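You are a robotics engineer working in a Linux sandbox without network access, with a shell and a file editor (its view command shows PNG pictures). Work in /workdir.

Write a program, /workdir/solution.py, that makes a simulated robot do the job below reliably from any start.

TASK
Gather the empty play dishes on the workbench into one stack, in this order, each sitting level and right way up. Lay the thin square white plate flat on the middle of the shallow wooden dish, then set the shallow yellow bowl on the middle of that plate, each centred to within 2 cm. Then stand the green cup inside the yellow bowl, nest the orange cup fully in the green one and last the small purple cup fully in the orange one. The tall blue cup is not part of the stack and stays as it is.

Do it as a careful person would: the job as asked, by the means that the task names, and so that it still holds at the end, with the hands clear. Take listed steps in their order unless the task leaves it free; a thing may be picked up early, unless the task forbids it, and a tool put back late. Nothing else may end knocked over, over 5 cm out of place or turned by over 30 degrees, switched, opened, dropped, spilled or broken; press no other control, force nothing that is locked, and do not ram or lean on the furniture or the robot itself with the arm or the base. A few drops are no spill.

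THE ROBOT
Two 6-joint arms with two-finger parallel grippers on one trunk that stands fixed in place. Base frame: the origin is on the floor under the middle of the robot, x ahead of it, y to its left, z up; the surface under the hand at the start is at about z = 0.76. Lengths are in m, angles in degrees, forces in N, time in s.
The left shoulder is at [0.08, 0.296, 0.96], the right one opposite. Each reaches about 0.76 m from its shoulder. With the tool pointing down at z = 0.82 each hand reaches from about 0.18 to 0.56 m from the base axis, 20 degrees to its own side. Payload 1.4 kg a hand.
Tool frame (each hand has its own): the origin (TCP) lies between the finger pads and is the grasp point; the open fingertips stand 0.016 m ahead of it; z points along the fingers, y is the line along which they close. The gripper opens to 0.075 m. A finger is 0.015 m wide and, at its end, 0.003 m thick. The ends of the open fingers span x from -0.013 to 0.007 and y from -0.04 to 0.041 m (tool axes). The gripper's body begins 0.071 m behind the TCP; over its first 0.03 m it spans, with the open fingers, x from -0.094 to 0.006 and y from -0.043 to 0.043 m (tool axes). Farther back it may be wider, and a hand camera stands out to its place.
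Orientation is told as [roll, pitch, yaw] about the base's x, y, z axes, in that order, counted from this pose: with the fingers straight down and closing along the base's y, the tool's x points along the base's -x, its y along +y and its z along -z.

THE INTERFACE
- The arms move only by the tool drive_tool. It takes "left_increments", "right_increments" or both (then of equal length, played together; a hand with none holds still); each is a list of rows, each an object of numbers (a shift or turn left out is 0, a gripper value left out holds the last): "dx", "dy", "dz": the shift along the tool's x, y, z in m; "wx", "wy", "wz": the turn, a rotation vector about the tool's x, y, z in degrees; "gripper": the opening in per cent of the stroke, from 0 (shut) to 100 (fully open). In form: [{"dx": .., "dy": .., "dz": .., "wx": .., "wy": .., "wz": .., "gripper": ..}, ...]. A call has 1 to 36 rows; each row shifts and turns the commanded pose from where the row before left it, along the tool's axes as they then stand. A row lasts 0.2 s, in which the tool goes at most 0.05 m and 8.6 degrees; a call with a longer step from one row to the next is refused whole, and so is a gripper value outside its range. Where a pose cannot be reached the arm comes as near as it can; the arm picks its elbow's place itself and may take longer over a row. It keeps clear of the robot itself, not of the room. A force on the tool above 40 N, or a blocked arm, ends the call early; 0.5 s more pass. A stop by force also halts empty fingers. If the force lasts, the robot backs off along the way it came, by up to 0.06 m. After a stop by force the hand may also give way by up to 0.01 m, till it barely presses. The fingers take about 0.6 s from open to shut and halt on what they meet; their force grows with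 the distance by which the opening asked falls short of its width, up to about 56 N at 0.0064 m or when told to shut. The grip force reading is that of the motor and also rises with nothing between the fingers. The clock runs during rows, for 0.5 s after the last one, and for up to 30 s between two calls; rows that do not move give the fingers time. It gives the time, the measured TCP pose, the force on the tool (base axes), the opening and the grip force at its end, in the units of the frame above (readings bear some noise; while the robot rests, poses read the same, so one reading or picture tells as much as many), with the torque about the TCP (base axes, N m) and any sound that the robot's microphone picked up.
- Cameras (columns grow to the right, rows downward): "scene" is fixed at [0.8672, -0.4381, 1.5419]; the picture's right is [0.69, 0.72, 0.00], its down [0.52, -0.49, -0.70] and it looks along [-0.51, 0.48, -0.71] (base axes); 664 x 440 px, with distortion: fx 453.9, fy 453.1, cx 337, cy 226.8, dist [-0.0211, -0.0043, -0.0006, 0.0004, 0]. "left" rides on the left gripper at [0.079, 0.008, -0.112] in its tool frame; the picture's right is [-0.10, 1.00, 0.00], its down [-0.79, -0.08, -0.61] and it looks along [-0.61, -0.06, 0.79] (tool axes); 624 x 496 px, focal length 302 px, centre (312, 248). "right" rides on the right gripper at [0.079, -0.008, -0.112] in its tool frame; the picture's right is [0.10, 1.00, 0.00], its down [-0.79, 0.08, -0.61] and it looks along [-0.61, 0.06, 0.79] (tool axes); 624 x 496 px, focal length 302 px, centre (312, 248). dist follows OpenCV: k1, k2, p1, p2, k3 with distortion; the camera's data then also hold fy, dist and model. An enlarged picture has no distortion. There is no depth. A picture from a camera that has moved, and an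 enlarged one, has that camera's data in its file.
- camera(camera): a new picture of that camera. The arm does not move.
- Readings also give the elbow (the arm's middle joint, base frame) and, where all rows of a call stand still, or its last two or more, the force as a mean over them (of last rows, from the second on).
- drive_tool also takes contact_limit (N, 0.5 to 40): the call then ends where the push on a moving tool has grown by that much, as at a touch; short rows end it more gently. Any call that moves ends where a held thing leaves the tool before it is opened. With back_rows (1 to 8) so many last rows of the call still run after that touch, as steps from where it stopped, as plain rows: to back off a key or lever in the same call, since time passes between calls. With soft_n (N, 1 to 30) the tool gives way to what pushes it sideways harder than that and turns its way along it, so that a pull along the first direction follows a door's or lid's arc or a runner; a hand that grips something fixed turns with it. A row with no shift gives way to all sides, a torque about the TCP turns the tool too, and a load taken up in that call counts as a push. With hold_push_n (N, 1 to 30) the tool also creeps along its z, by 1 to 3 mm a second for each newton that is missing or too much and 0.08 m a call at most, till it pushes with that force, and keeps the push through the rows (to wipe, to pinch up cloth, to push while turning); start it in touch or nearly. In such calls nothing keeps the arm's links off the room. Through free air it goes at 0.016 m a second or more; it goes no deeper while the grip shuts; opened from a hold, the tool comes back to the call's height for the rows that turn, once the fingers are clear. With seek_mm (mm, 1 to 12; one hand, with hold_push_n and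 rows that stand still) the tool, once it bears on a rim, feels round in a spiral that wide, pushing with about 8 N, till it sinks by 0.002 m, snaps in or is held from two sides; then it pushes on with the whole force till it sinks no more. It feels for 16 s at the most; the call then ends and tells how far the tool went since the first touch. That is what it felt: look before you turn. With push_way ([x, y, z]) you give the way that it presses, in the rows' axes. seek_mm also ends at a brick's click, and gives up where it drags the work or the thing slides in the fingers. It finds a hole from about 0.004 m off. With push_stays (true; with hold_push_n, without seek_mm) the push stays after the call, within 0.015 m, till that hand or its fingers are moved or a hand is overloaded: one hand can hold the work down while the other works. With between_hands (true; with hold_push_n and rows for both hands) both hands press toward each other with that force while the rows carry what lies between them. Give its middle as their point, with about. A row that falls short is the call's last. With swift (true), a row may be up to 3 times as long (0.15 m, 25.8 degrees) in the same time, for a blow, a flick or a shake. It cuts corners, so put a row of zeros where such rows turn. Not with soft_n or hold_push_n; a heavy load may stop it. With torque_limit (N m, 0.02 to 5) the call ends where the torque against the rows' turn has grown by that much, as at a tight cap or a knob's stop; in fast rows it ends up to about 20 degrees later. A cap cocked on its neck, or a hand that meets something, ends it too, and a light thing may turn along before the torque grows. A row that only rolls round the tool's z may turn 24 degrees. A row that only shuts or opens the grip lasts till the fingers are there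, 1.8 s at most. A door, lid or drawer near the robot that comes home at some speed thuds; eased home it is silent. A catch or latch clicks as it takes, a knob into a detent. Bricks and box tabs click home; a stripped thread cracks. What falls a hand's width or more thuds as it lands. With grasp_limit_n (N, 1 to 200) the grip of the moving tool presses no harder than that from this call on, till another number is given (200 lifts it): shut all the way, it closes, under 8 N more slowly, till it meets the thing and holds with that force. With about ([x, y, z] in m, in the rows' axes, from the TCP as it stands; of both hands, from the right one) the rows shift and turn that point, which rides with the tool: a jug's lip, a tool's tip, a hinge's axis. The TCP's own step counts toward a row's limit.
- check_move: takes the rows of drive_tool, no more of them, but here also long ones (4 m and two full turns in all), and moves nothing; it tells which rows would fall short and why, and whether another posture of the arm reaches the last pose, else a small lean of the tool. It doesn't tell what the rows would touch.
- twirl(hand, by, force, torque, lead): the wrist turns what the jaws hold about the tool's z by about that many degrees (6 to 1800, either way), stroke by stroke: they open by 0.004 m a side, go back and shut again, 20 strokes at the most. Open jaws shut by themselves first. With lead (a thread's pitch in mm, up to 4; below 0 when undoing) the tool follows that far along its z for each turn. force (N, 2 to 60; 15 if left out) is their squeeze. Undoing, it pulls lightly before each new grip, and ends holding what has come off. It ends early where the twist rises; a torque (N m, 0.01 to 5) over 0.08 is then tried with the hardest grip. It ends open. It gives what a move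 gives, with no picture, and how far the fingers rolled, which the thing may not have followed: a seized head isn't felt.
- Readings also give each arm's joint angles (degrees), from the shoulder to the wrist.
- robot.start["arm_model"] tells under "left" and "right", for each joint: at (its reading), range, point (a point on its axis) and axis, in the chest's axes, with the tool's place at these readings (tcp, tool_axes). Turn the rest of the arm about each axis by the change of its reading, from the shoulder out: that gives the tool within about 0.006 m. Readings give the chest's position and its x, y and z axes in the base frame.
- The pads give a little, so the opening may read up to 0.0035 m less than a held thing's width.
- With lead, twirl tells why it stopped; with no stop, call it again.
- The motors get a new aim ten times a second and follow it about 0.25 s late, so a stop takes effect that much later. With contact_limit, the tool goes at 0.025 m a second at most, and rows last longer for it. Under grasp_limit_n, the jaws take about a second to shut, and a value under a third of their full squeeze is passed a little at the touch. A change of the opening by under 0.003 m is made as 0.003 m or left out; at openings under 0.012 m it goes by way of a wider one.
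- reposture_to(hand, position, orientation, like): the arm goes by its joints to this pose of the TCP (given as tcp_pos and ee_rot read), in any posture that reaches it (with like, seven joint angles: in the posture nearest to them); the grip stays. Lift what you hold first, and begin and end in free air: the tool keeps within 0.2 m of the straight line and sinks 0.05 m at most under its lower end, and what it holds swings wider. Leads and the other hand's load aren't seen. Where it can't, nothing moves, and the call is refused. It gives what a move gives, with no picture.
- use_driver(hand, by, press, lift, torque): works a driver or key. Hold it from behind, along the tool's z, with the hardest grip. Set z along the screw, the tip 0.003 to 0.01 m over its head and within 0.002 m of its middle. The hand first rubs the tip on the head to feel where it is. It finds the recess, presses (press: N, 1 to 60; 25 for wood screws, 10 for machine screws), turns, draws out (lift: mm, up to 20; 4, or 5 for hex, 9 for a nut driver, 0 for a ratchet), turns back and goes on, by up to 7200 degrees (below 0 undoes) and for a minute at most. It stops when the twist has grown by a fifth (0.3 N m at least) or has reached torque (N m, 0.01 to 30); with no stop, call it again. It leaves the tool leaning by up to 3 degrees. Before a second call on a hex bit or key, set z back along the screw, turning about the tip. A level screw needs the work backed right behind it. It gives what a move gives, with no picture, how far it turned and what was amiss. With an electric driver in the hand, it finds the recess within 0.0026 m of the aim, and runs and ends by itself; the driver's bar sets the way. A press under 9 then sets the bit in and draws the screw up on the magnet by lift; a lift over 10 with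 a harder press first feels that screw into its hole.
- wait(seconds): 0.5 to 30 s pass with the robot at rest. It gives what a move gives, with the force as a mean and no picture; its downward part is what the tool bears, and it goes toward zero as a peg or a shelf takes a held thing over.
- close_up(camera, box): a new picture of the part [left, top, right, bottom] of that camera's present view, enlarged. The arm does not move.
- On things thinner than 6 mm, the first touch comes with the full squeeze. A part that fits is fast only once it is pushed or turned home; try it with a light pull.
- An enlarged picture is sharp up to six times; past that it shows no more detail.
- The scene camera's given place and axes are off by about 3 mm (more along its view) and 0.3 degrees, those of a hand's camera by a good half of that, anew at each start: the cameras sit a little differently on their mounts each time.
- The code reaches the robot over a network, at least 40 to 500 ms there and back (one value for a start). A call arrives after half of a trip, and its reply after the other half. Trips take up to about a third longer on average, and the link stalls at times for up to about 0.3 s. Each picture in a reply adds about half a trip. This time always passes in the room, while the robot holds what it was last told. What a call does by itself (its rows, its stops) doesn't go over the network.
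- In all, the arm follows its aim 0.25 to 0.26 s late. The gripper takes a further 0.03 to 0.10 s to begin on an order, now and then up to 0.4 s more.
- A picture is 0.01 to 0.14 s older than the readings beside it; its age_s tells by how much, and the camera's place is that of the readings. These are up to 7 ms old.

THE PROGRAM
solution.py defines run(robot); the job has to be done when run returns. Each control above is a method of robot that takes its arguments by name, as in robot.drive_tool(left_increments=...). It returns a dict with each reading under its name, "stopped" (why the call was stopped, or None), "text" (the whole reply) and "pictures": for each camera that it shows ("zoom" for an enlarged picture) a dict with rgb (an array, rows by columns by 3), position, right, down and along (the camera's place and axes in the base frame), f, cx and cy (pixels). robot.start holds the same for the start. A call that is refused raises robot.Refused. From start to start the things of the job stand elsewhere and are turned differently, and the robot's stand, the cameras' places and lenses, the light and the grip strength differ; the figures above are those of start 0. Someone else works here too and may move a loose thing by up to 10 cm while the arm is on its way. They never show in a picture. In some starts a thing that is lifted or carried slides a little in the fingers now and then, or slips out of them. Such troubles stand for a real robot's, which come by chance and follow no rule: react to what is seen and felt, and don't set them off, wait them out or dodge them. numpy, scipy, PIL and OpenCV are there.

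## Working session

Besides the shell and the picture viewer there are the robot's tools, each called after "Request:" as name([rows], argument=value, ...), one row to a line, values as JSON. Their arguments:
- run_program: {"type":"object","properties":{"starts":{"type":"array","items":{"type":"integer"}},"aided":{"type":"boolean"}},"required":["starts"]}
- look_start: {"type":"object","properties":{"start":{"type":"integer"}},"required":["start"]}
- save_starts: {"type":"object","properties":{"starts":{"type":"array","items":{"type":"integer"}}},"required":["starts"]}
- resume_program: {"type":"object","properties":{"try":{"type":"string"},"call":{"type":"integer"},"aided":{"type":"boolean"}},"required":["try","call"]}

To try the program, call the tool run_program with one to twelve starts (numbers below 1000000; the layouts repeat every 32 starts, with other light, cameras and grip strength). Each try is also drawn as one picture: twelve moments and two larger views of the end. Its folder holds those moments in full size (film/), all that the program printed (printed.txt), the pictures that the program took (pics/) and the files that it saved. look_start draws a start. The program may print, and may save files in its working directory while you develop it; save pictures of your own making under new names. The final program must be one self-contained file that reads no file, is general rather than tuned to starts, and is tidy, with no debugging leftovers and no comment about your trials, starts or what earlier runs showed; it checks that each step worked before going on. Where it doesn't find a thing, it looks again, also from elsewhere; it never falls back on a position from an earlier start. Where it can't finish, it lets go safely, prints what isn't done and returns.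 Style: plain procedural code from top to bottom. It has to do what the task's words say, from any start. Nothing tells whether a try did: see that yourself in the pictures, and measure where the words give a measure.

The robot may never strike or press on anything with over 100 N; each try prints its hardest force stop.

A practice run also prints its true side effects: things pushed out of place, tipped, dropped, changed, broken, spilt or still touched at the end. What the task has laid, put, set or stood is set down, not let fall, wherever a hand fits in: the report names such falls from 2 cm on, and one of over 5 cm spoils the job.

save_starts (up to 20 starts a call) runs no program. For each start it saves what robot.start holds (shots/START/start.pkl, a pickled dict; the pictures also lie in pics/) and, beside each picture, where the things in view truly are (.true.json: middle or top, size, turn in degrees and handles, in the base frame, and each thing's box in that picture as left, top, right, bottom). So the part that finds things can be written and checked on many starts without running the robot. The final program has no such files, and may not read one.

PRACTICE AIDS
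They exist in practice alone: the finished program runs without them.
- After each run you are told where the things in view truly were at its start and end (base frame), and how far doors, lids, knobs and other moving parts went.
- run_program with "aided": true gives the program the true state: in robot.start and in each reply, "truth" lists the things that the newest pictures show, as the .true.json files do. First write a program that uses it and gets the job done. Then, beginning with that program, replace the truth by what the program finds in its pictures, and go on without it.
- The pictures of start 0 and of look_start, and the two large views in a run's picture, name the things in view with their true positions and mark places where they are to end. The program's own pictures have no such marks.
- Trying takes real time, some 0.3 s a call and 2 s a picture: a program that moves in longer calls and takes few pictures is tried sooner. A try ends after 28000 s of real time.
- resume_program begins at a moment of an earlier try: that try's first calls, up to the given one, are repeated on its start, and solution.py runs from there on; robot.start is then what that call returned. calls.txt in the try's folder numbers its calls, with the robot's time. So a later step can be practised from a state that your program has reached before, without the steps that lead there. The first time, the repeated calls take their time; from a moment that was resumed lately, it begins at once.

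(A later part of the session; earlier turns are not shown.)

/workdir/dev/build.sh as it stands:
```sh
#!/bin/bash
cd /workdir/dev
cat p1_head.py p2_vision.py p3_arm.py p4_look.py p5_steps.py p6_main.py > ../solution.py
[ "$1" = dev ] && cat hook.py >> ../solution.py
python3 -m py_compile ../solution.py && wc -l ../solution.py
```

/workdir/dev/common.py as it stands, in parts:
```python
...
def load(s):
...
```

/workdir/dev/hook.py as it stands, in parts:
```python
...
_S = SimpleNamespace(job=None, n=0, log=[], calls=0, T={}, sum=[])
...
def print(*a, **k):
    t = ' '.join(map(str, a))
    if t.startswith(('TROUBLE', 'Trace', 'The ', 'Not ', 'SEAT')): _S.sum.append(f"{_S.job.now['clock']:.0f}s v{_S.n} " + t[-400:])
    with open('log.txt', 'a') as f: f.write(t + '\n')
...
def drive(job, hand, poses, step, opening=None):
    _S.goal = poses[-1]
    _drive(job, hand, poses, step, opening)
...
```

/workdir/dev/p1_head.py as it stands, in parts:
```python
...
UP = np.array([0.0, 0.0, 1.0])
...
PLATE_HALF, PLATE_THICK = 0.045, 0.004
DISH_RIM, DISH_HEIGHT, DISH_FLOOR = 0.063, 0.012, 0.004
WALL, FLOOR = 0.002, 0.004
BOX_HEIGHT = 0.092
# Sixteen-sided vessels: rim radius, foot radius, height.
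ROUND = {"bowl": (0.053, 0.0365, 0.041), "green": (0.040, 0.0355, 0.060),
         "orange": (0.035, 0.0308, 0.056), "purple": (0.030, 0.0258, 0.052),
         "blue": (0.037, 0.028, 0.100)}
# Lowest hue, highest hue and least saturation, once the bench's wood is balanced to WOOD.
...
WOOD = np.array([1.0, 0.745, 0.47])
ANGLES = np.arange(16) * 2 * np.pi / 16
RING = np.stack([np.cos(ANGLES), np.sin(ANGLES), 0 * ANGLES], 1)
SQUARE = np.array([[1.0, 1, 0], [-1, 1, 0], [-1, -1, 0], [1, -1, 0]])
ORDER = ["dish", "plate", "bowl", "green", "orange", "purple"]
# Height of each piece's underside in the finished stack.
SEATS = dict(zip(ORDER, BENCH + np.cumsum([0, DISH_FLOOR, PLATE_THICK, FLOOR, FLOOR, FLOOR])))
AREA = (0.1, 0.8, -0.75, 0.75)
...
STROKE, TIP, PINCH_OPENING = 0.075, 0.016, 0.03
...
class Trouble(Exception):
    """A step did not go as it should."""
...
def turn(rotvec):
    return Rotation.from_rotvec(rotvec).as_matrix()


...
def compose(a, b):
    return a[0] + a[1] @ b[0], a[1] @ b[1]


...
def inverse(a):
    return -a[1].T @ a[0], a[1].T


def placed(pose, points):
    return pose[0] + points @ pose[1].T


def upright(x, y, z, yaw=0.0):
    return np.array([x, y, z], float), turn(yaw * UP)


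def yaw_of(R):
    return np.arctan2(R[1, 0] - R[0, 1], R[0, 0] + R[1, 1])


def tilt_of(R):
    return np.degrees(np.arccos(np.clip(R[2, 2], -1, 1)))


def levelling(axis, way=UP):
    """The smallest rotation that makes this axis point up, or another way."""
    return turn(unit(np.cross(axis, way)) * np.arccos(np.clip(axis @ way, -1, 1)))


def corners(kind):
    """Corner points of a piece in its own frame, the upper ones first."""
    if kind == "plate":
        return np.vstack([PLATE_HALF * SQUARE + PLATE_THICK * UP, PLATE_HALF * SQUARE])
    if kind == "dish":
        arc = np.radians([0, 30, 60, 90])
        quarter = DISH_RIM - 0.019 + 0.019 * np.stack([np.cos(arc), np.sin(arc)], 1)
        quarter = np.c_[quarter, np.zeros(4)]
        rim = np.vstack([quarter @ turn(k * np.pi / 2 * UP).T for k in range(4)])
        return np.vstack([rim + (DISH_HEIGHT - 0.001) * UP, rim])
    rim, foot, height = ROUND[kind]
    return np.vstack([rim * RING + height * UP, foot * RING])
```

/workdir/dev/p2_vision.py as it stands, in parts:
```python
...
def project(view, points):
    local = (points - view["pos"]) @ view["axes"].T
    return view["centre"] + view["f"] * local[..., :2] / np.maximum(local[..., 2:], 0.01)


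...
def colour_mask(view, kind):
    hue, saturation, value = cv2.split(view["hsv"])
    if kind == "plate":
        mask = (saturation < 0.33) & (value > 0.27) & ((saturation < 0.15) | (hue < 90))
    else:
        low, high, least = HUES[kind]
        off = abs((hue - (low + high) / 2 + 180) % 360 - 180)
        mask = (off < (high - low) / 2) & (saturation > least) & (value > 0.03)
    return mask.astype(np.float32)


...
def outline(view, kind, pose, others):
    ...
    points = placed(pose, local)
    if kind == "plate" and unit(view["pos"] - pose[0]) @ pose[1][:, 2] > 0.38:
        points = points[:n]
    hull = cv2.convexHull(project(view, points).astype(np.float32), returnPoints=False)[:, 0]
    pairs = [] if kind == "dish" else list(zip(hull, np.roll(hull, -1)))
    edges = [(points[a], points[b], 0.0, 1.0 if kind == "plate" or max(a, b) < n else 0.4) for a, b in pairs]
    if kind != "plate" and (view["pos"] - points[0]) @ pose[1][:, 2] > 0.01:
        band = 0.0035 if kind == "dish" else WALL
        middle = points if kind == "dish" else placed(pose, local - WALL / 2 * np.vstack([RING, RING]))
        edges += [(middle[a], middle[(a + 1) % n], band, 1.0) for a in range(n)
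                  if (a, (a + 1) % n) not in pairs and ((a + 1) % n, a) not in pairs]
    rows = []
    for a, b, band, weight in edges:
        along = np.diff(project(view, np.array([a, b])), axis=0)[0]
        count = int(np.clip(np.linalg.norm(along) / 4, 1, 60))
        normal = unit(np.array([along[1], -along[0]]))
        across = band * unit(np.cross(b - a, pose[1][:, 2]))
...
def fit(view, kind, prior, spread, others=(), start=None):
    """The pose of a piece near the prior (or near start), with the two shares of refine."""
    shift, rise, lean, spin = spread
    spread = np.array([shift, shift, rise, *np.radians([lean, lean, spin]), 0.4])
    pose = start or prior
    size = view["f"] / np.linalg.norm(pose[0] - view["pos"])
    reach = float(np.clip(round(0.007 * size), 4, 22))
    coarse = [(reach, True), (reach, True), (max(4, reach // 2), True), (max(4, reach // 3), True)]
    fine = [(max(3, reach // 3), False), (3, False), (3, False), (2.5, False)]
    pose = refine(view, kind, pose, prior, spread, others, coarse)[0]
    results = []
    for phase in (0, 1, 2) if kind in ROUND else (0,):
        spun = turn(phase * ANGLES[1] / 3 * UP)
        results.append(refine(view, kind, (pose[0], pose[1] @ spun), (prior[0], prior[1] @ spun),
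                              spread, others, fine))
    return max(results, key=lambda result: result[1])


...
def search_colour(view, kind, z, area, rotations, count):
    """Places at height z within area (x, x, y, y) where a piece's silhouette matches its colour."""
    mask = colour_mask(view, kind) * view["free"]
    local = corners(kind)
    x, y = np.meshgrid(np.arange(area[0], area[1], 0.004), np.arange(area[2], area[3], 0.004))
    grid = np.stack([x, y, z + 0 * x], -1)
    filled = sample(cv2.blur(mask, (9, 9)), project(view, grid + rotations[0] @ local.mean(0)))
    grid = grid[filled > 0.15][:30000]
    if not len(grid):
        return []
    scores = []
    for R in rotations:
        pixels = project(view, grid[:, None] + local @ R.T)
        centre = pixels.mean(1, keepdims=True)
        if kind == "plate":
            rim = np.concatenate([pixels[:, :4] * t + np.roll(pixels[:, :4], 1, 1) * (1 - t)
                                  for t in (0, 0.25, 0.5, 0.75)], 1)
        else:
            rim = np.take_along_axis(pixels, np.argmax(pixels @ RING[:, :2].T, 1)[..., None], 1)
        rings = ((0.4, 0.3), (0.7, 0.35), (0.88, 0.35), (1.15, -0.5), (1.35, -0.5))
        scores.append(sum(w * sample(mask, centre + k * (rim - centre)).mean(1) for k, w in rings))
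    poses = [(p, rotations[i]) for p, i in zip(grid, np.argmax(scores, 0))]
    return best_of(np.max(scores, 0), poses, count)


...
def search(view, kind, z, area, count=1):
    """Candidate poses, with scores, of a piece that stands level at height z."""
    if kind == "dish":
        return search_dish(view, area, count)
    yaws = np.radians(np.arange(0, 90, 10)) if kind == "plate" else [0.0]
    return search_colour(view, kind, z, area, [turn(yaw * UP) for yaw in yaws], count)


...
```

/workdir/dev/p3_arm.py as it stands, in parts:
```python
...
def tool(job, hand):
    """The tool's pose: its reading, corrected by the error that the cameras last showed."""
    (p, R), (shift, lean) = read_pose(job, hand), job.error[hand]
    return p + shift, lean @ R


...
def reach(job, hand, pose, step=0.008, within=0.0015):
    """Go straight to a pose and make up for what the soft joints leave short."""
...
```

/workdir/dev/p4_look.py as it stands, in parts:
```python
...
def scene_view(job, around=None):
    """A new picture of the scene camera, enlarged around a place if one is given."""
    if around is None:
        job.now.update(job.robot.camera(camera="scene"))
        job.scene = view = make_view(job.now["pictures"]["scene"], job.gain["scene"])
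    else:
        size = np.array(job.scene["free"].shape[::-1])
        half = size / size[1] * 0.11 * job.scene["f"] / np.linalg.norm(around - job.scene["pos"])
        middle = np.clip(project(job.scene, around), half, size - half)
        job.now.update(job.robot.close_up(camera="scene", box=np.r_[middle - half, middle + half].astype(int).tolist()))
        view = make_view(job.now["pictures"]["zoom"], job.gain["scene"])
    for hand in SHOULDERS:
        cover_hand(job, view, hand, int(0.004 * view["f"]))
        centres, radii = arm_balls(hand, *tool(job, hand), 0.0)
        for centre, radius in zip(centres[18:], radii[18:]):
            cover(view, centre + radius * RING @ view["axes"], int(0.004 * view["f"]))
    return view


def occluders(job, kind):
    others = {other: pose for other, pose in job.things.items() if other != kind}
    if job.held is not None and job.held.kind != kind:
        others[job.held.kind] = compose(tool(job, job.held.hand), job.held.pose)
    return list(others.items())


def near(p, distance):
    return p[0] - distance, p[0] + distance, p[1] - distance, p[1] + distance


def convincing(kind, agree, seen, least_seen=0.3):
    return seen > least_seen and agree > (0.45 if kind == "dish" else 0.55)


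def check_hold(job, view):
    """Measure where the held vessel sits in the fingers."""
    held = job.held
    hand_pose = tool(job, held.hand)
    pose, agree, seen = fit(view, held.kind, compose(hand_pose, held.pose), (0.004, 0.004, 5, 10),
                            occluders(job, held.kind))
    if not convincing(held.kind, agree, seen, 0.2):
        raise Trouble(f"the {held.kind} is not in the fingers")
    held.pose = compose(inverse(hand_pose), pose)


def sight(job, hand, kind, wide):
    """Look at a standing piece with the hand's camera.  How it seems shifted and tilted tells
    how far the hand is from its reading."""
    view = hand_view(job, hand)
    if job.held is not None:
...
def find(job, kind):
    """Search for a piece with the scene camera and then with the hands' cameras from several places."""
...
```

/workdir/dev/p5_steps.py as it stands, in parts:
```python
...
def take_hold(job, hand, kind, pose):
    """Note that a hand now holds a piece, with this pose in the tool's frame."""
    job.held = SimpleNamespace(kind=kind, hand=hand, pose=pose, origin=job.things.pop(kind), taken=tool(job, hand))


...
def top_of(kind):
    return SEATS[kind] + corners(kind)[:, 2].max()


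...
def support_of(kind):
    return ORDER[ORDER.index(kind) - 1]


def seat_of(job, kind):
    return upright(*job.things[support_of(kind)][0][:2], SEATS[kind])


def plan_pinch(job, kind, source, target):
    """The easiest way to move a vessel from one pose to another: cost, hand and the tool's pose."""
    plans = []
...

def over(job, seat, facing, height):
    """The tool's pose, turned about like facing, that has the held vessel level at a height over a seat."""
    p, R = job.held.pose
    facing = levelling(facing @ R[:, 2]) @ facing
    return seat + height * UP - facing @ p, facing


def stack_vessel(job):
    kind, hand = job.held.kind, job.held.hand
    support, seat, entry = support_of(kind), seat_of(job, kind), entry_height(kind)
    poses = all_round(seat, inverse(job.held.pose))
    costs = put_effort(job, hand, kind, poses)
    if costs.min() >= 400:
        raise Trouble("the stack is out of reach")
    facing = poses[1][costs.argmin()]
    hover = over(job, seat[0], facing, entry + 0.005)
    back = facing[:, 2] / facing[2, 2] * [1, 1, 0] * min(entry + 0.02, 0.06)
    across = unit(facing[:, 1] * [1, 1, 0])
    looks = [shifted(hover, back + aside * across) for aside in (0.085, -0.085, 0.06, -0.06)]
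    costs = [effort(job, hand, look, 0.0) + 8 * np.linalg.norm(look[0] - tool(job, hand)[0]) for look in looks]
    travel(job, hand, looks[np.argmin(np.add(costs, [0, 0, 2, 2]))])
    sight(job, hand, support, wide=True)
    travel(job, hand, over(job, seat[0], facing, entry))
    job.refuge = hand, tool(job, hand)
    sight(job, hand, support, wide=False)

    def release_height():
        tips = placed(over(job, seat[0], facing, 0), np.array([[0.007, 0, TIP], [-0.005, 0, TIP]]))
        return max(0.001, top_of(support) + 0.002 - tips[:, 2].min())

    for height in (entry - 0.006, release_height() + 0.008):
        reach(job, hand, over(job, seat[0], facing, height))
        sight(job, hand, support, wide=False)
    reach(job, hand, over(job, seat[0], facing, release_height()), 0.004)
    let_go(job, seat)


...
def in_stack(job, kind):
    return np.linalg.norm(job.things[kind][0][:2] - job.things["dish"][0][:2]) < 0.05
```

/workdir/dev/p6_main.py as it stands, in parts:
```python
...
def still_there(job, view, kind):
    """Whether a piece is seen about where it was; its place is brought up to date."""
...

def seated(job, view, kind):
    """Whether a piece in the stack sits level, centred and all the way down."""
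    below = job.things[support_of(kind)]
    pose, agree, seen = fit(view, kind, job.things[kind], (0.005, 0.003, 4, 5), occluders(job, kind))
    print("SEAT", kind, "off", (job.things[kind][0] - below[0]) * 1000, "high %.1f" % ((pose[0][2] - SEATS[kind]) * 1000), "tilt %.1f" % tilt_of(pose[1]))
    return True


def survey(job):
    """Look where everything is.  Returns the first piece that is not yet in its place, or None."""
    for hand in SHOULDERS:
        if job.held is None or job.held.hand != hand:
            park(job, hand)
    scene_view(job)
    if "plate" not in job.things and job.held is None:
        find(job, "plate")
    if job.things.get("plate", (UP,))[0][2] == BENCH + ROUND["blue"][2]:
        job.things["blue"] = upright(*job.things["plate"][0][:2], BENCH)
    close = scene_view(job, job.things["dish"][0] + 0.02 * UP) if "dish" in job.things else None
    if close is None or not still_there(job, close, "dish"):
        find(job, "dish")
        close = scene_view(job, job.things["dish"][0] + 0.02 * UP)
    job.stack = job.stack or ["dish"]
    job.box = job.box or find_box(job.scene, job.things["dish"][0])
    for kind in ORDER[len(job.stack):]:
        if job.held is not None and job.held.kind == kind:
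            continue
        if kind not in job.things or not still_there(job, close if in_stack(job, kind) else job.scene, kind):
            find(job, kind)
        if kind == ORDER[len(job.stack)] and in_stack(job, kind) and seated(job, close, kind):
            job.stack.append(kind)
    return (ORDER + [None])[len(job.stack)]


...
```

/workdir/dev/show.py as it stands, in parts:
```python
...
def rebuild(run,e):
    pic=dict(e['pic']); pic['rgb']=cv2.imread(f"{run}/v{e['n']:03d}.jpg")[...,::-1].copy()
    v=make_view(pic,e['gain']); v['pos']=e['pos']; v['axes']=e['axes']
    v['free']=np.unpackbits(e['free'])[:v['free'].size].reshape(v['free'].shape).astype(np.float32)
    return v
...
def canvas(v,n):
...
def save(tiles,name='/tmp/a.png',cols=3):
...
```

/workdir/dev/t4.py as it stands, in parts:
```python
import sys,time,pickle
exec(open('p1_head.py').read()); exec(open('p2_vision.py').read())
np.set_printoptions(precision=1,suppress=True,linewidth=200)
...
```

```bash
cd /workdir/dev; python3 - <<'EOF'
def sub(f,a,b,n=1):
    s=open(f).read(); assert s.count(a)>=1,(f,a); open(f,'w').write(s.replace(a,b,n))
sub('p1_head.py','''# Sixteen-sided vessels: rim radius, foot radius, height.
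ROUND = {"bowl": (0.053, 0.0365, 0.041), "green": (0.040, 0.0355, 0.060),
         "orange": (0.035, 0.0308, 0.056), "purple": (0.030, 0.0258, 0.052),
         "blue": (0.037, 0.028, 0.100)}''','''# The vessels: rim radius, foot radius and height, and their number of flat sides.
ROUND = {"bowl": (0.053, 0.0363, 0.041), "green": (0.0397, 0.0354, 0.060),
         "orange": (0.0347, 0.0308, 0.056), "purple": (0.0297, 0.0258, 0.052),
         "blue": (0.037, 0.028, 0.100)}
SIDES = {"bowl": 20, "green": 16, "orange": 16, "purple": 16, "blue": 16}''')
sub('p1_head.py','''ANGLES = np.arange(16) * 2 * np.pi / 16
RING = np.stack([np.cos(ANGLES), np.sin(ANGLES), 0 * ANGLES], 1)
''','')
sub('p1_head.py','''def corners(kind):''','''def ring(count):
    angles = np.arange(count) * 2 * np.pi / count
    return np.stack([np.cos(angles), np.sin(angles), 0 * angles], 1)


def corners(kind):''')
sub('p1_head.py','np.vstack([rim * RING + height * UP, foot * RING])','np.vstack([rim * ring(SIDES[kind]) + height * UP, foot * ring(SIDES[kind])])')
sub('p1_head.py','np.cumsum([0, DISH_FLOOR, PLATE_THICK, FLOOR, FLOOR, FLOOR])','np.cumsum([0, DISH_FLOOR, PLATE_THICK, 2 * FLOOR, FLOOR, FLOOR])')
sub('p2_vision.py','np.vstack([RING, RING])','np.vstack([ring(n), ring(n)])')
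sub('p2_vision.py','''    for phase in (0, 1, 2) if kind in ROUND else (0,):
        spun = turn(phase * ANGLES[1] / 3 * UP)''','''    for phase in np.arange(3) * 2 * np.pi / 3 / SIDES[kind] if kind in ROUND else [0.0]:
        spun = turn(phase * UP)''')
sub('p2_vision.py','pixels @ RING[:, :2].T','pixels @ ring(14)[:, :2].T')
sub('p4_look.py','radius * RING @','radius * ring(12) @')
EOF
python3 t12.py | grep '==>' ; sed 's/  */ /g' ../runs/009_start1/log.txt | cut -c1-190 | head -36; python3 show.py 009_start1 2 9 12 13 14 16
```

```text
==> bowl d(rim,foot,height,band) mm [-0.11 -0.   -0.26 -0.22] sd [0.09 0.3  0.41 0.12] infl [ 0.01  0.01  0.   -0.    0.    0.01 -0.   -0.   -0.  ]
==> green d(rim,foot,height,band) mm [-0.14 -0.04  0.44  0.08] sd [0.1  0.22 0.31 0.11] infl [ 0.02  0.02 -0.01  0.   -0.01 -0.01]
==> orange d(rim,foot,height,band) mm [-0.21  0.25 -1.16 -0.23] sd [0.11 0.22 0.39 0.12] infl [-0.02 -0.01  0.    0.   -0.01  0.01]
==> purple d(rim,foot,height,band) mm [-0.17 -0.06  0.17  0.21] sd [0.1  0.28 0.35 0.12] infl [-0.01 -0.    0.    0.01 -0.01 -0.04 -0.02  0.07]
 6.1 park:travel l rows 27 at [ 284.8 525.9 1069.2] miss [-1.6 -0.5 0.4] F [ 1.8 -0.1 -1.8] open 75.1 gf 0.1 q [45 0 85 70 0 0] 
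 10.6 park:travel r rows 19 at [ 286.6 -525.6 1069.5] miss [0.2 0.8 0.7] F [ 0.6 -0.7 0.3] open 75.1 gf 0.1 q [-45 0 85 70 0 0] 
 v002 pick_out plate a 0.97 s 1.00 dp [ 0.5 0.6 -0.3] dr [-0. -0.2 -0. ] | true [ 600. -300. 862.] tilt 0 err [-3.5 2.6 -0.3]
 v003 pick_out dish a 0.91 s 1.00 dp [ 0.7 -0.5 -0.6] dr [ 0.1 -0.3 -0.7] | true [573. -10. 766.] tilt 0 err [-4.3 -0.5 -1.1]
 v001 still_ther plate a 0.88 s 1.00 dp [-0.2 0.7 -0. ] dr [-0. -0. -0.2] | true [ 600. -300. 862.] tilt 0 err [-3.7 3.3 -0. ]
 v001 still_ther plate a 0.91 s 1.00 dp [-0.2 0.7 -0. ] dr [-0. -0. -0.] | true [ 600. -300. 862.] tilt 0 err [-3.8 3.3 -0. ]
 v005 pick_out bowl a 0.79 s 1.00 dp [ 3.5 4.3 -0.8] dr [ 0.5 -0.4 -2.6] | true [574. 162. 781.] tilt 0 err [-2.7 0.1 -1.3]
 v006 pick_out green a 0.84 s 1.00 dp [ 5.4 1.9 -0.4] dr [ 0.3 -0.2 8.3] | true [479. 312. 790.] tilt 0 err [-1.7 -0.3 -0.4]
 v007 pick_out orange a 0.87 s 1.00 dp [ 0.6 0.7 -0.4] dr [ 0.3 -0.2 9.1] | true [451. -71. 788.] tilt 0 err [-2.5 1.6 -0.5]
 v008 pick_out purple a 0.73 s 1.00 dp [ 4.1 -2.4 0.1] dr [0.1 0.1 2.8] | true [410. 155. 786.] tilt 0 err [-1.9 0.6 0.1]
 25.6 take_plate:travel r rows 38 at [ 510.9 -238. 940.7] miss [-0.1 -2.6 -6.3] F [-0.3 0.2 1.8] open 75.1 gf 0.0 q [ 21 23 145 -68 -50 97] 
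 v009 sight plate a 0.92 s 0.86 dp [6. 5.7 2.7] dr [ 1.7 -1.4 1. ] | true [ 600. -300. 862.] tilt 0 err [2.2 8.9 2.7]
 v009 sight plate a 0.91 s 0.87 dp [-5.5 -2.7 2.4] dr [ 1.8 -1.4 -8.8] | true [ 600. -300. 862.] tilt 0 err [2.7 8.6 2.4]
 error right [-4.1 -3.4 -2. ] [-1.7 1.4 0. ]
 28.3 take_plate:reach r rows 8 at [ 509.8 -235. 888.3] miss [-0.1 1.9 1.3] F [-1.1 0.3 4.1] open 75.1 gf 0.0 q [ 21 40 144 -86 -49 98] 
 v010 sight plate a 0.89 s 1.00 dp [-0.1 -0. -0.6] dr [0.2 0.1 0. ] | true [ 600. -300. 862.] tilt 0 err [-3.8 3.3 -0.6]
 error right [-4. -3.4 -1.7] [-1.8 1.4 -0. ]
 30.2 take_plate:reach r rows 4 at [ 527.9 -247.8 888.6] miss [ 0.5 -1.1 1.6] F [-1.7 -1.1 0.2] open 75.1 gf 0.0 q [ 18 41 140 -83 -46 98] 
 v011 sight plate a 0.90 s 1.00 dp [-0.6 -0.2 0.9] dr [0.1 0.2 0. ] | true [ 600. -300. 862.] tilt 0 err [-4.3 3. 0.9]
 error right [-3.5 -3.1 -2.9] [-1.9 1.2 -0. ]
 32.1 take_plate:reach r rows 4 at [ 541.1 -254.1 887.6] miss [-0.3 0.3 0.7] F [-1.9 0.2 2.2] open 75.1 gf 0.2 q [ 16 41 138 -81 -45 98] 
 33.6 take_plate:reach r rows 4 at [ 554.1 -261.9 887.5] miss [ 0.5 -0.7 0.6] F [-2.5 -0.7 1.5] open 75.1 gf 0.1 q [ 14 41 135 -79 -42 98] 
 v012 sight plate a 0.85 s 1.00 dp [-0.6 -0.7 0.6] dr [ 0. -0.2 -0.1] | true [ 600. -300. 862.] tilt 0 err [-4.4 2.6 0.6]
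 error right [-2.8 -2.4 -3.3] [-1.9 1.4 -0. ]
 36.1 take_plate:grip r rows 4 at [ 555.4 -261.2 884.8] miss [ 1.8 0. -2.2] F [-2.4 0.4 2.1] open 52.2 gf 0.0 q [ 14 42 135 -79 -42 98] 
 39.6 take_plate:grip r rows 8 at [ 555.4 -261.3 884.7] miss [ 1.8 -0.1 -2.3] F [-1. 0.6 3. ] open 3.0 gf 50.2 q [ 14 42 135 -79 -42 98] 
 41.5 take_plate:drive r rows 6 at [ 554.3 -261.6 920.7] miss [-1.1 -0.3 1. ] F [ 2.4 0.9 -3.1] open 3.0 gf 50.1 q [ 14 33 137 -72 -42 98] 
 48.3 lay_plate:travel r rows 30 at [530.8 -8.7 882.5] miss [-0.8 0. -0.7] F [ 1.4 -0.1 1.2] open 3.0 gf 50.1 q [27 38 85 14 7 41] 
 v013 watch_plat plate a 0.17 s 0.89 dp [ 0.1 1.4 -0.2] dr [-0.1 -0.4 -1.8] | true [584. 11. 843.] tilt 62 err [-14.7 0.7 0.4]
TROUBLE the plate is not seen in the fingers
 49.8 back_off:drive r rows 2 at [530.7 -8.7 882.4] miss [-0.1 0. -0.1] F [ 0.9 -1.1 1.2] open 3.0 gf 49.9 q [27 38 85 14 7 41] 
 56.5 back_off:travel r rows 30 at [ 555.2 -261.1 916. ] miss [-0.2 0.2 -3.7] F [0. 0.4 1.3] open 3.0 gf 49.9 q [ 14 34 136 -71 -42 98] 
 v015 still_ther dish a 0.93 s 1.00 dp [ 0.3 0.3 -0.1] dr [ 0.1 -0.3 0.1] | true [573. -10. 766.] tilt 0 err [-4. -0.3 -0.6]
 v015 still_ther dish a 0.93 s 1.00 dp [ 0.3 -1.7 -0.1] dr [ 0.1 -0.3 -0.6] | true [573. -10. 766.] tilt 0 err [-3.9 -0.2 -0.6]
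 v014 still_ther bowl a 0.85 s 1.00 dp [ 0.4 0.2 -0. ] dr [ 0.1 -0.1 17.8] | true [574. 162. 781.] tilt 0 err [-2.2 0.4 -0.5]
 v014 still_ther bowl a 0.85 s 1.00 dp [ 4.4 0.4 -0.1] dr [ 0.1 -0.1 7.8] | true [574. 162. 781.] tilt 0 err [-2.1 0.7 -0.6]
```

View /tmp/a.png

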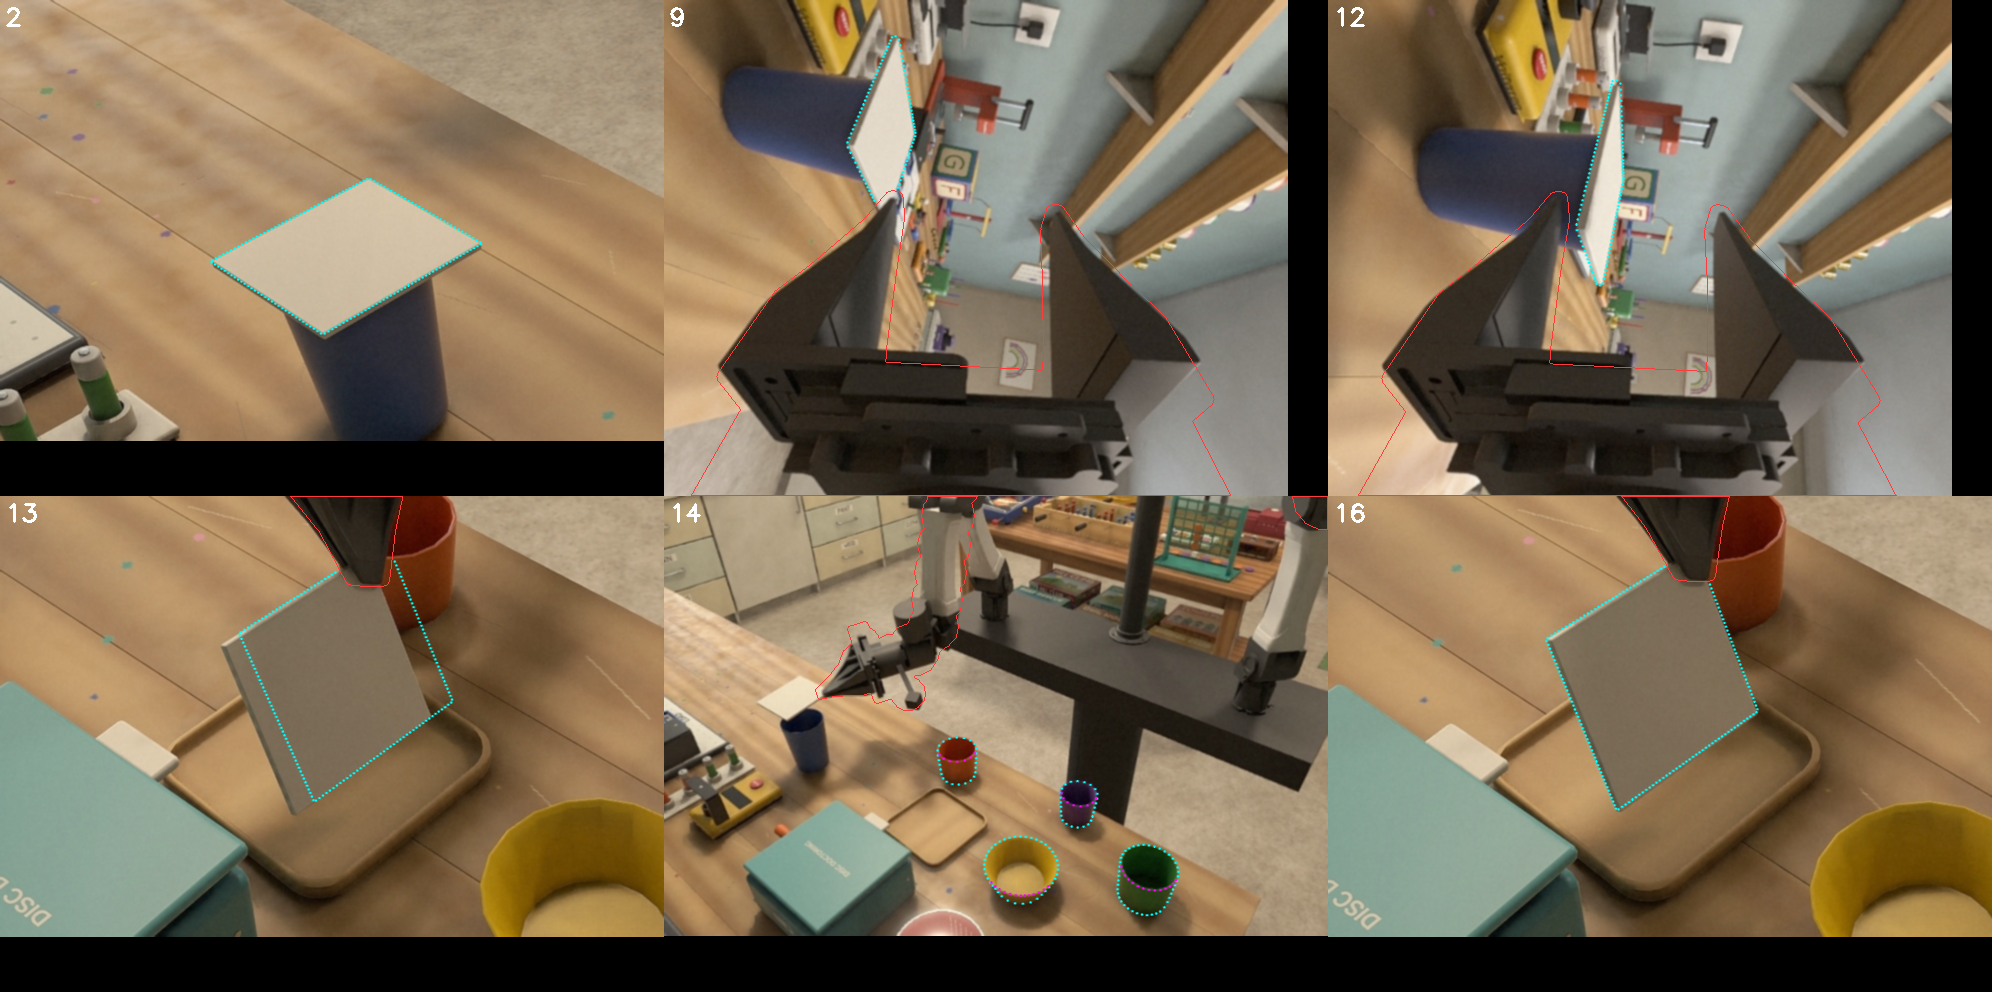

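```bash
cd /workdir/dev; cat > hs.py <<'EOF'
exec(open('/workdir/dev/show.py').read().split("if __name__")[0])
run=glob.glob(f'/workdir/runs/{sys.argv[1]}*')[0]; log=pickle.load(open(run+'/fits.pkl','rb')); tiles=[]
for n in map(int,sys.argv[3:]):
    e=[e for e in log if e['n']==n][0]; v=rebuild(run,e)
    s=cv2.applyColorMap((np.clip(v['hsv'][...,1],0,1)*255).astype(np.uint8),cv2.COLORMAP_TURBO)[...,::-1].copy()
    for i in range(11): s[:12,i*40:i*40+40]=cv2.applyColorMap(np.uint8([[i*25.5]]),cv2.COLORMAP_TURBO)[0,0,::-1]
    tiles+=[canvas(v,n),s,np.dstack([colour_mask(v,sys.argv[2])*255]*3).astype(np.uint8)]
    c=project(v,placed(e['result'][0],corners(e['kind'])).mean(0)).astype(int); print(n,v['hsv'][c[1],c[0]],e['gain'])
save(tiles)
EOF
python3 hs.py 009_start1 plate 13 9
```

```text
13 [33.68142     0.3537122   0.42122194] [1.         1.00327421 0.93241936]
9 [36.77158    0.1416489  0.867525 ] [1.         1.03910584 1.07754734]
```

View /tmp/a.png

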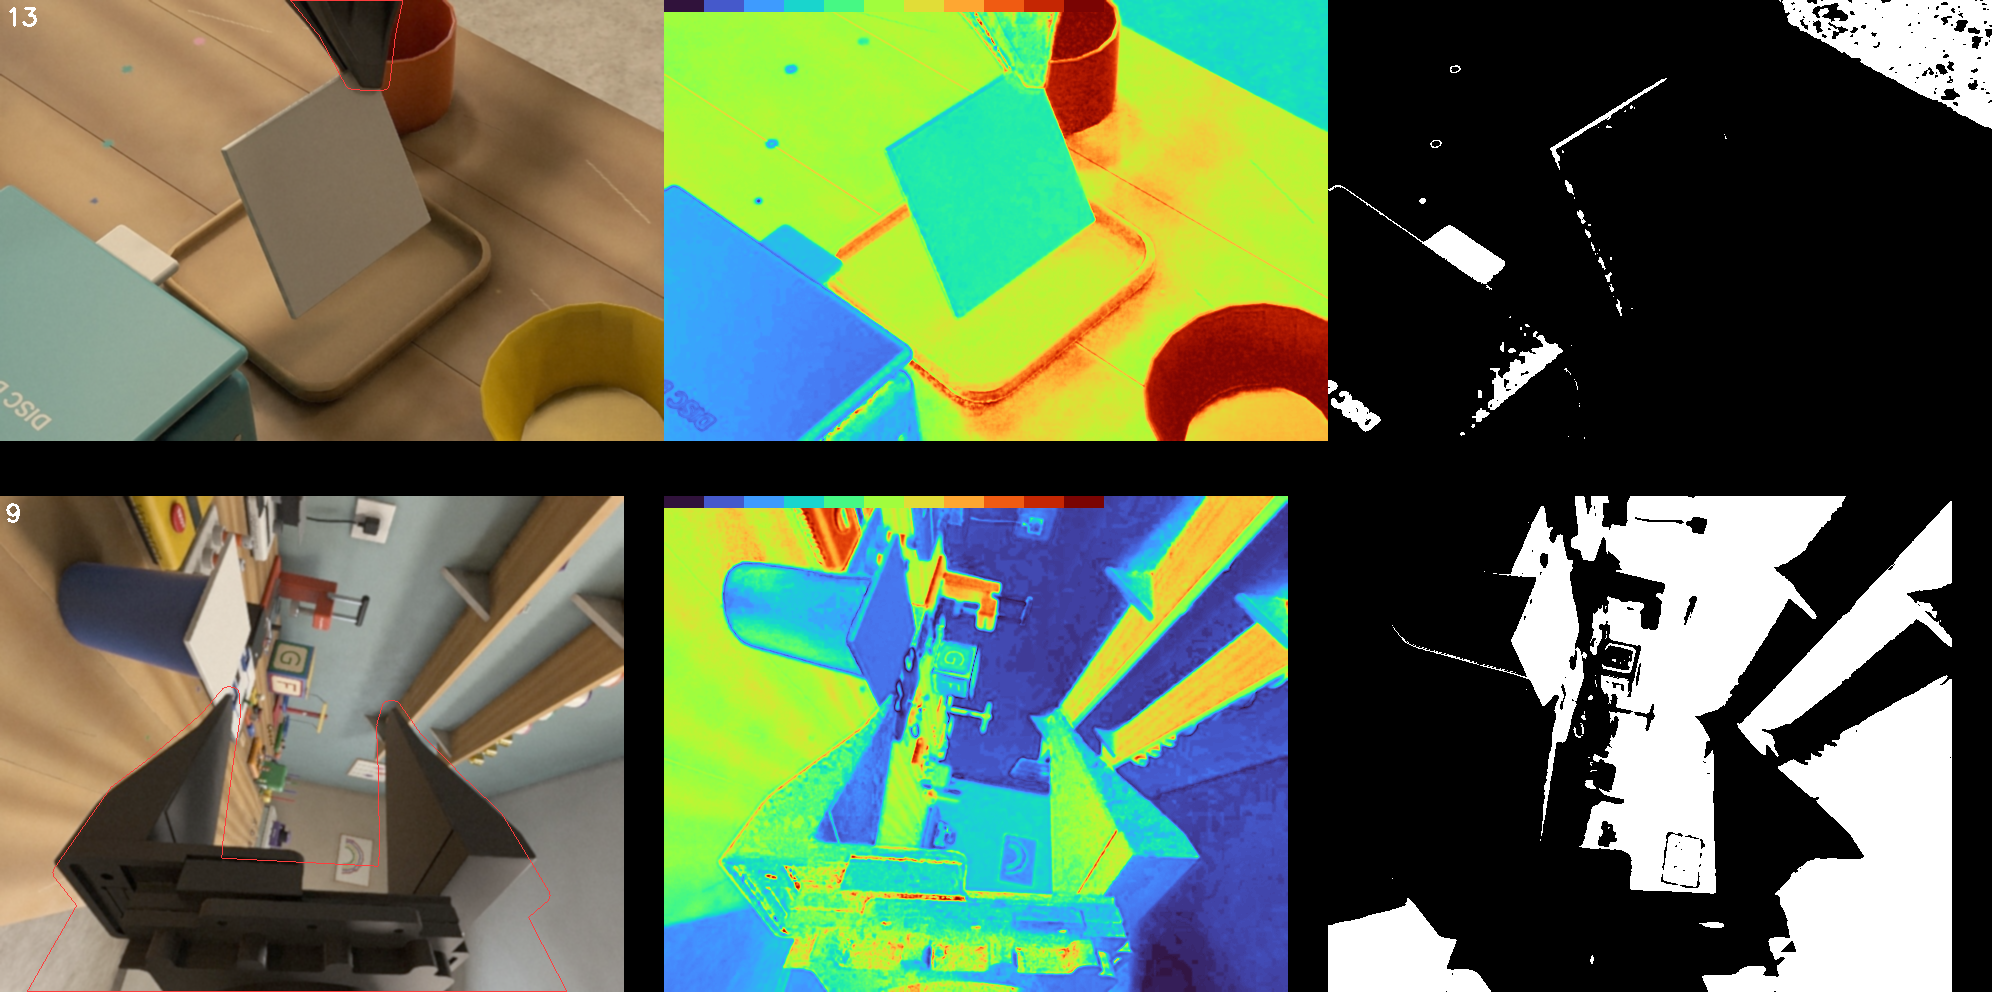

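```bash
cd /workdir/dev; cat > ed.py <<'EOF'
def sub(f,a,b,n=1):
    s=open(f).read(); assert s.count(a)>=1,(f,a); open(f,'w').write(s.replace(a,b,n))
def func(f,name,new):
    """replace a whole top-level function"""
    import re
    s=open(f).read(); m=re.search(r'^def %s\(.*?(?=^\S|\Z)'%name,s[0:],re.S|re.M)
    a=s.index('def %s('%name); m=re.search(r'\n\n\n(?=\S)',s[a:]); b=a+m.start()+1 if m else len(s)
    open(f,'w').write(s[:a]+new.strip('\n')+'\n'+s[b:] if new else s[:a]+s[b+2:])
EOF
python3 - <<'EOF'
from ed import *
sub('p2_vision.py','''        mask = (saturation < 0.33) & (value > 0.27) & ((saturation < 0.15) | (hue < 90))''',
'''        pale = saturation < np.clip(0.7 - 0.55 * value, 0.33, 0.44)
        mask = pale & (value > 0.2) & ((saturation < 0.15) | (hue < 90))''')
func('p4_look.py','check_hold','''
def check_hold(job, view):
    """Measure where the held vessel sits in the fingers, in which it may have slid."""
    held = job.held
    hand_pose, others = tool(job, held.hand), occluders(job, held.kind)
    expected = compose(hand_pose, held.pose)
    pose, agree, seen = fit(view, held.kind, expected, (0.004, 0.004, 5, 10), others)
    if held.measured:
        firm = fit(view, held.kind, expected, (0.0004, 0.0004, 0.3, 0.5), others)
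        if firm[1] > agree - 0.08:
            pose, agree, seen = firm
    if not convincing(held.kind, agree, seen, 0.2):
        raise Trouble(f"the {held.kind} is not in the fingers")
    held.pose, held.measured = compose(inverse(hand_pose), pose), True
''')
sub('p5_steps.py','''    job.held = SimpleNamespace(kind=kind, hand=hand, pose=pose, origin=job.things.pop(kind), taken=tool(job, hand))''',
'''    job.held = SimpleNamespace(kind=kind, hand=hand, pose=pose, measured=False,
                               origin=job.things.pop(kind), taken=tool(job, hand))''')
func('p5_steps.py','seat_of','''
def seat_of(job, kind):
    """A piece's pose when it sits in the middle of the one under it."""
    support = support_of(kind)
    return compose(job.things[support], upright(0, 0, SEATS[kind] - SEATS[support]))
''')
func('p5_steps.py','over','''
def over(job, seat, facing, height):
    """The tool's pose, turned about like facing, that has the held vessel in line with a seat and over it."""
    p, R = job.held.pose
    facing = levelling(facing @ R[:, 2], seat[1][:, 2]) @ facing
    return seat[0] + height * seat[1][:, 2] - facing @ p, facing
''')
s=open('p5_steps.py').read().replace('over(job, seat[0],','over(job, seat,')
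s=s.replace('''        tips = placed(over(job, seat, facing, 0), np.array([[0.007, 0, TIP], [-0.005, 0, TIP]]))
        return max(0.001, top_of(support) + 0.002 - tips[:, 2].min())
''','''        tips = placed(over(job, seat, facing, 0), np.array([[0.007, 0, TIP], [-0.005, 0, TIP]]))
        return max(-0.001, top_of(support) - SEATS[kind] + 0.002 - ((tips - seat[0]) @ seat[1][:, 2]).min())
''')
s=s.replace('''    reach(job, hand, over(job, seat, facing, release_height()), 0.004)
''','''    reach(job, hand, over(job, seat, facing, release_height() + 0.006), 0.004, within=0.002)
    drive(job, hand, [over(job, seat, facing, release_height())], 0.003)
''').replace('release_height() + 0.008):','release_height() + 0.01):')
open('p5_steps.py','w').write(s)
func('p6_main.py','seated','''
def seated(job, view, kind):
    """Measure a piece in the stack.  Returns whether it sits level, centred and all the way down."""
    seat, others = seat_of(job, kind), occluders(job, kind)
    starts = [job.things[kind]] + [start for start, _ in search(view, kind, seat[0][2], near(seat[0], 0.03))]
    spread = (0.006, 0.001, 1 if kind in ("plate", "bowl") else 4, 10)
    fits = [fit(view, kind, ((*start[0][:2], seat[0][2]) * np.ones(3), start[1]), spread, others) for start in starts]
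    pose, agree, seen = max(fits, key=lambda result: result[1])
    if not convincing(kind, agree, seen):
        print("SEAT", kind, "not seen", agree, seen)
        del job.things[kind]
        return False
    job.things[kind] = pose if kind in ORDER[3:] else upright(*pose[0][:2], seat[0][2], yaw_of(pose[1]))
    rim = corners(kind)[0, 2] * UP
    t = _S.T.get(kind, {})
    print("SEAT", kind, "a %.2f off" % agree, (pose[0] - seat[0]) * 1000, "rim", (placed(pose, rim) - placed(seat, rim)) * 1000, "tilt %.1f" % tilt_of(pose[1]), "true", t.get("tilt"), t and (np.array(t["centre"]) - _S.T[support_of(kind)]["centre"]) * 1000)
    return True
''')
sub('p6_main.py','''    for kind in ORDER[len(job.stack):]:
        if job.held is not None and job.held.kind == kind:
            continue
        if kind not in job.things or not still_there(job, close if in_stack(job, kind) else job.scene, kind):
            find(job, kind)
        if kind == ORDER[len(job.stack)] and in_stack(job, kind) and seated(job, close, kind):
            job.stack.append(kind)
''','''    for kind in ORDER[len(job.stack):]:
        if job.held is not None and job.held.kind == kind:
            continue
        if kind in job.things and in_stack(job, kind) and seated(job, close, kind):
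            job.stack.append(kind)
        elif kind not in job.things or not still_there(job, job.scene, kind):
            find(job, kind)
''')
EOF
./build.sh dev
```

```text
1167 ../solution.py
```

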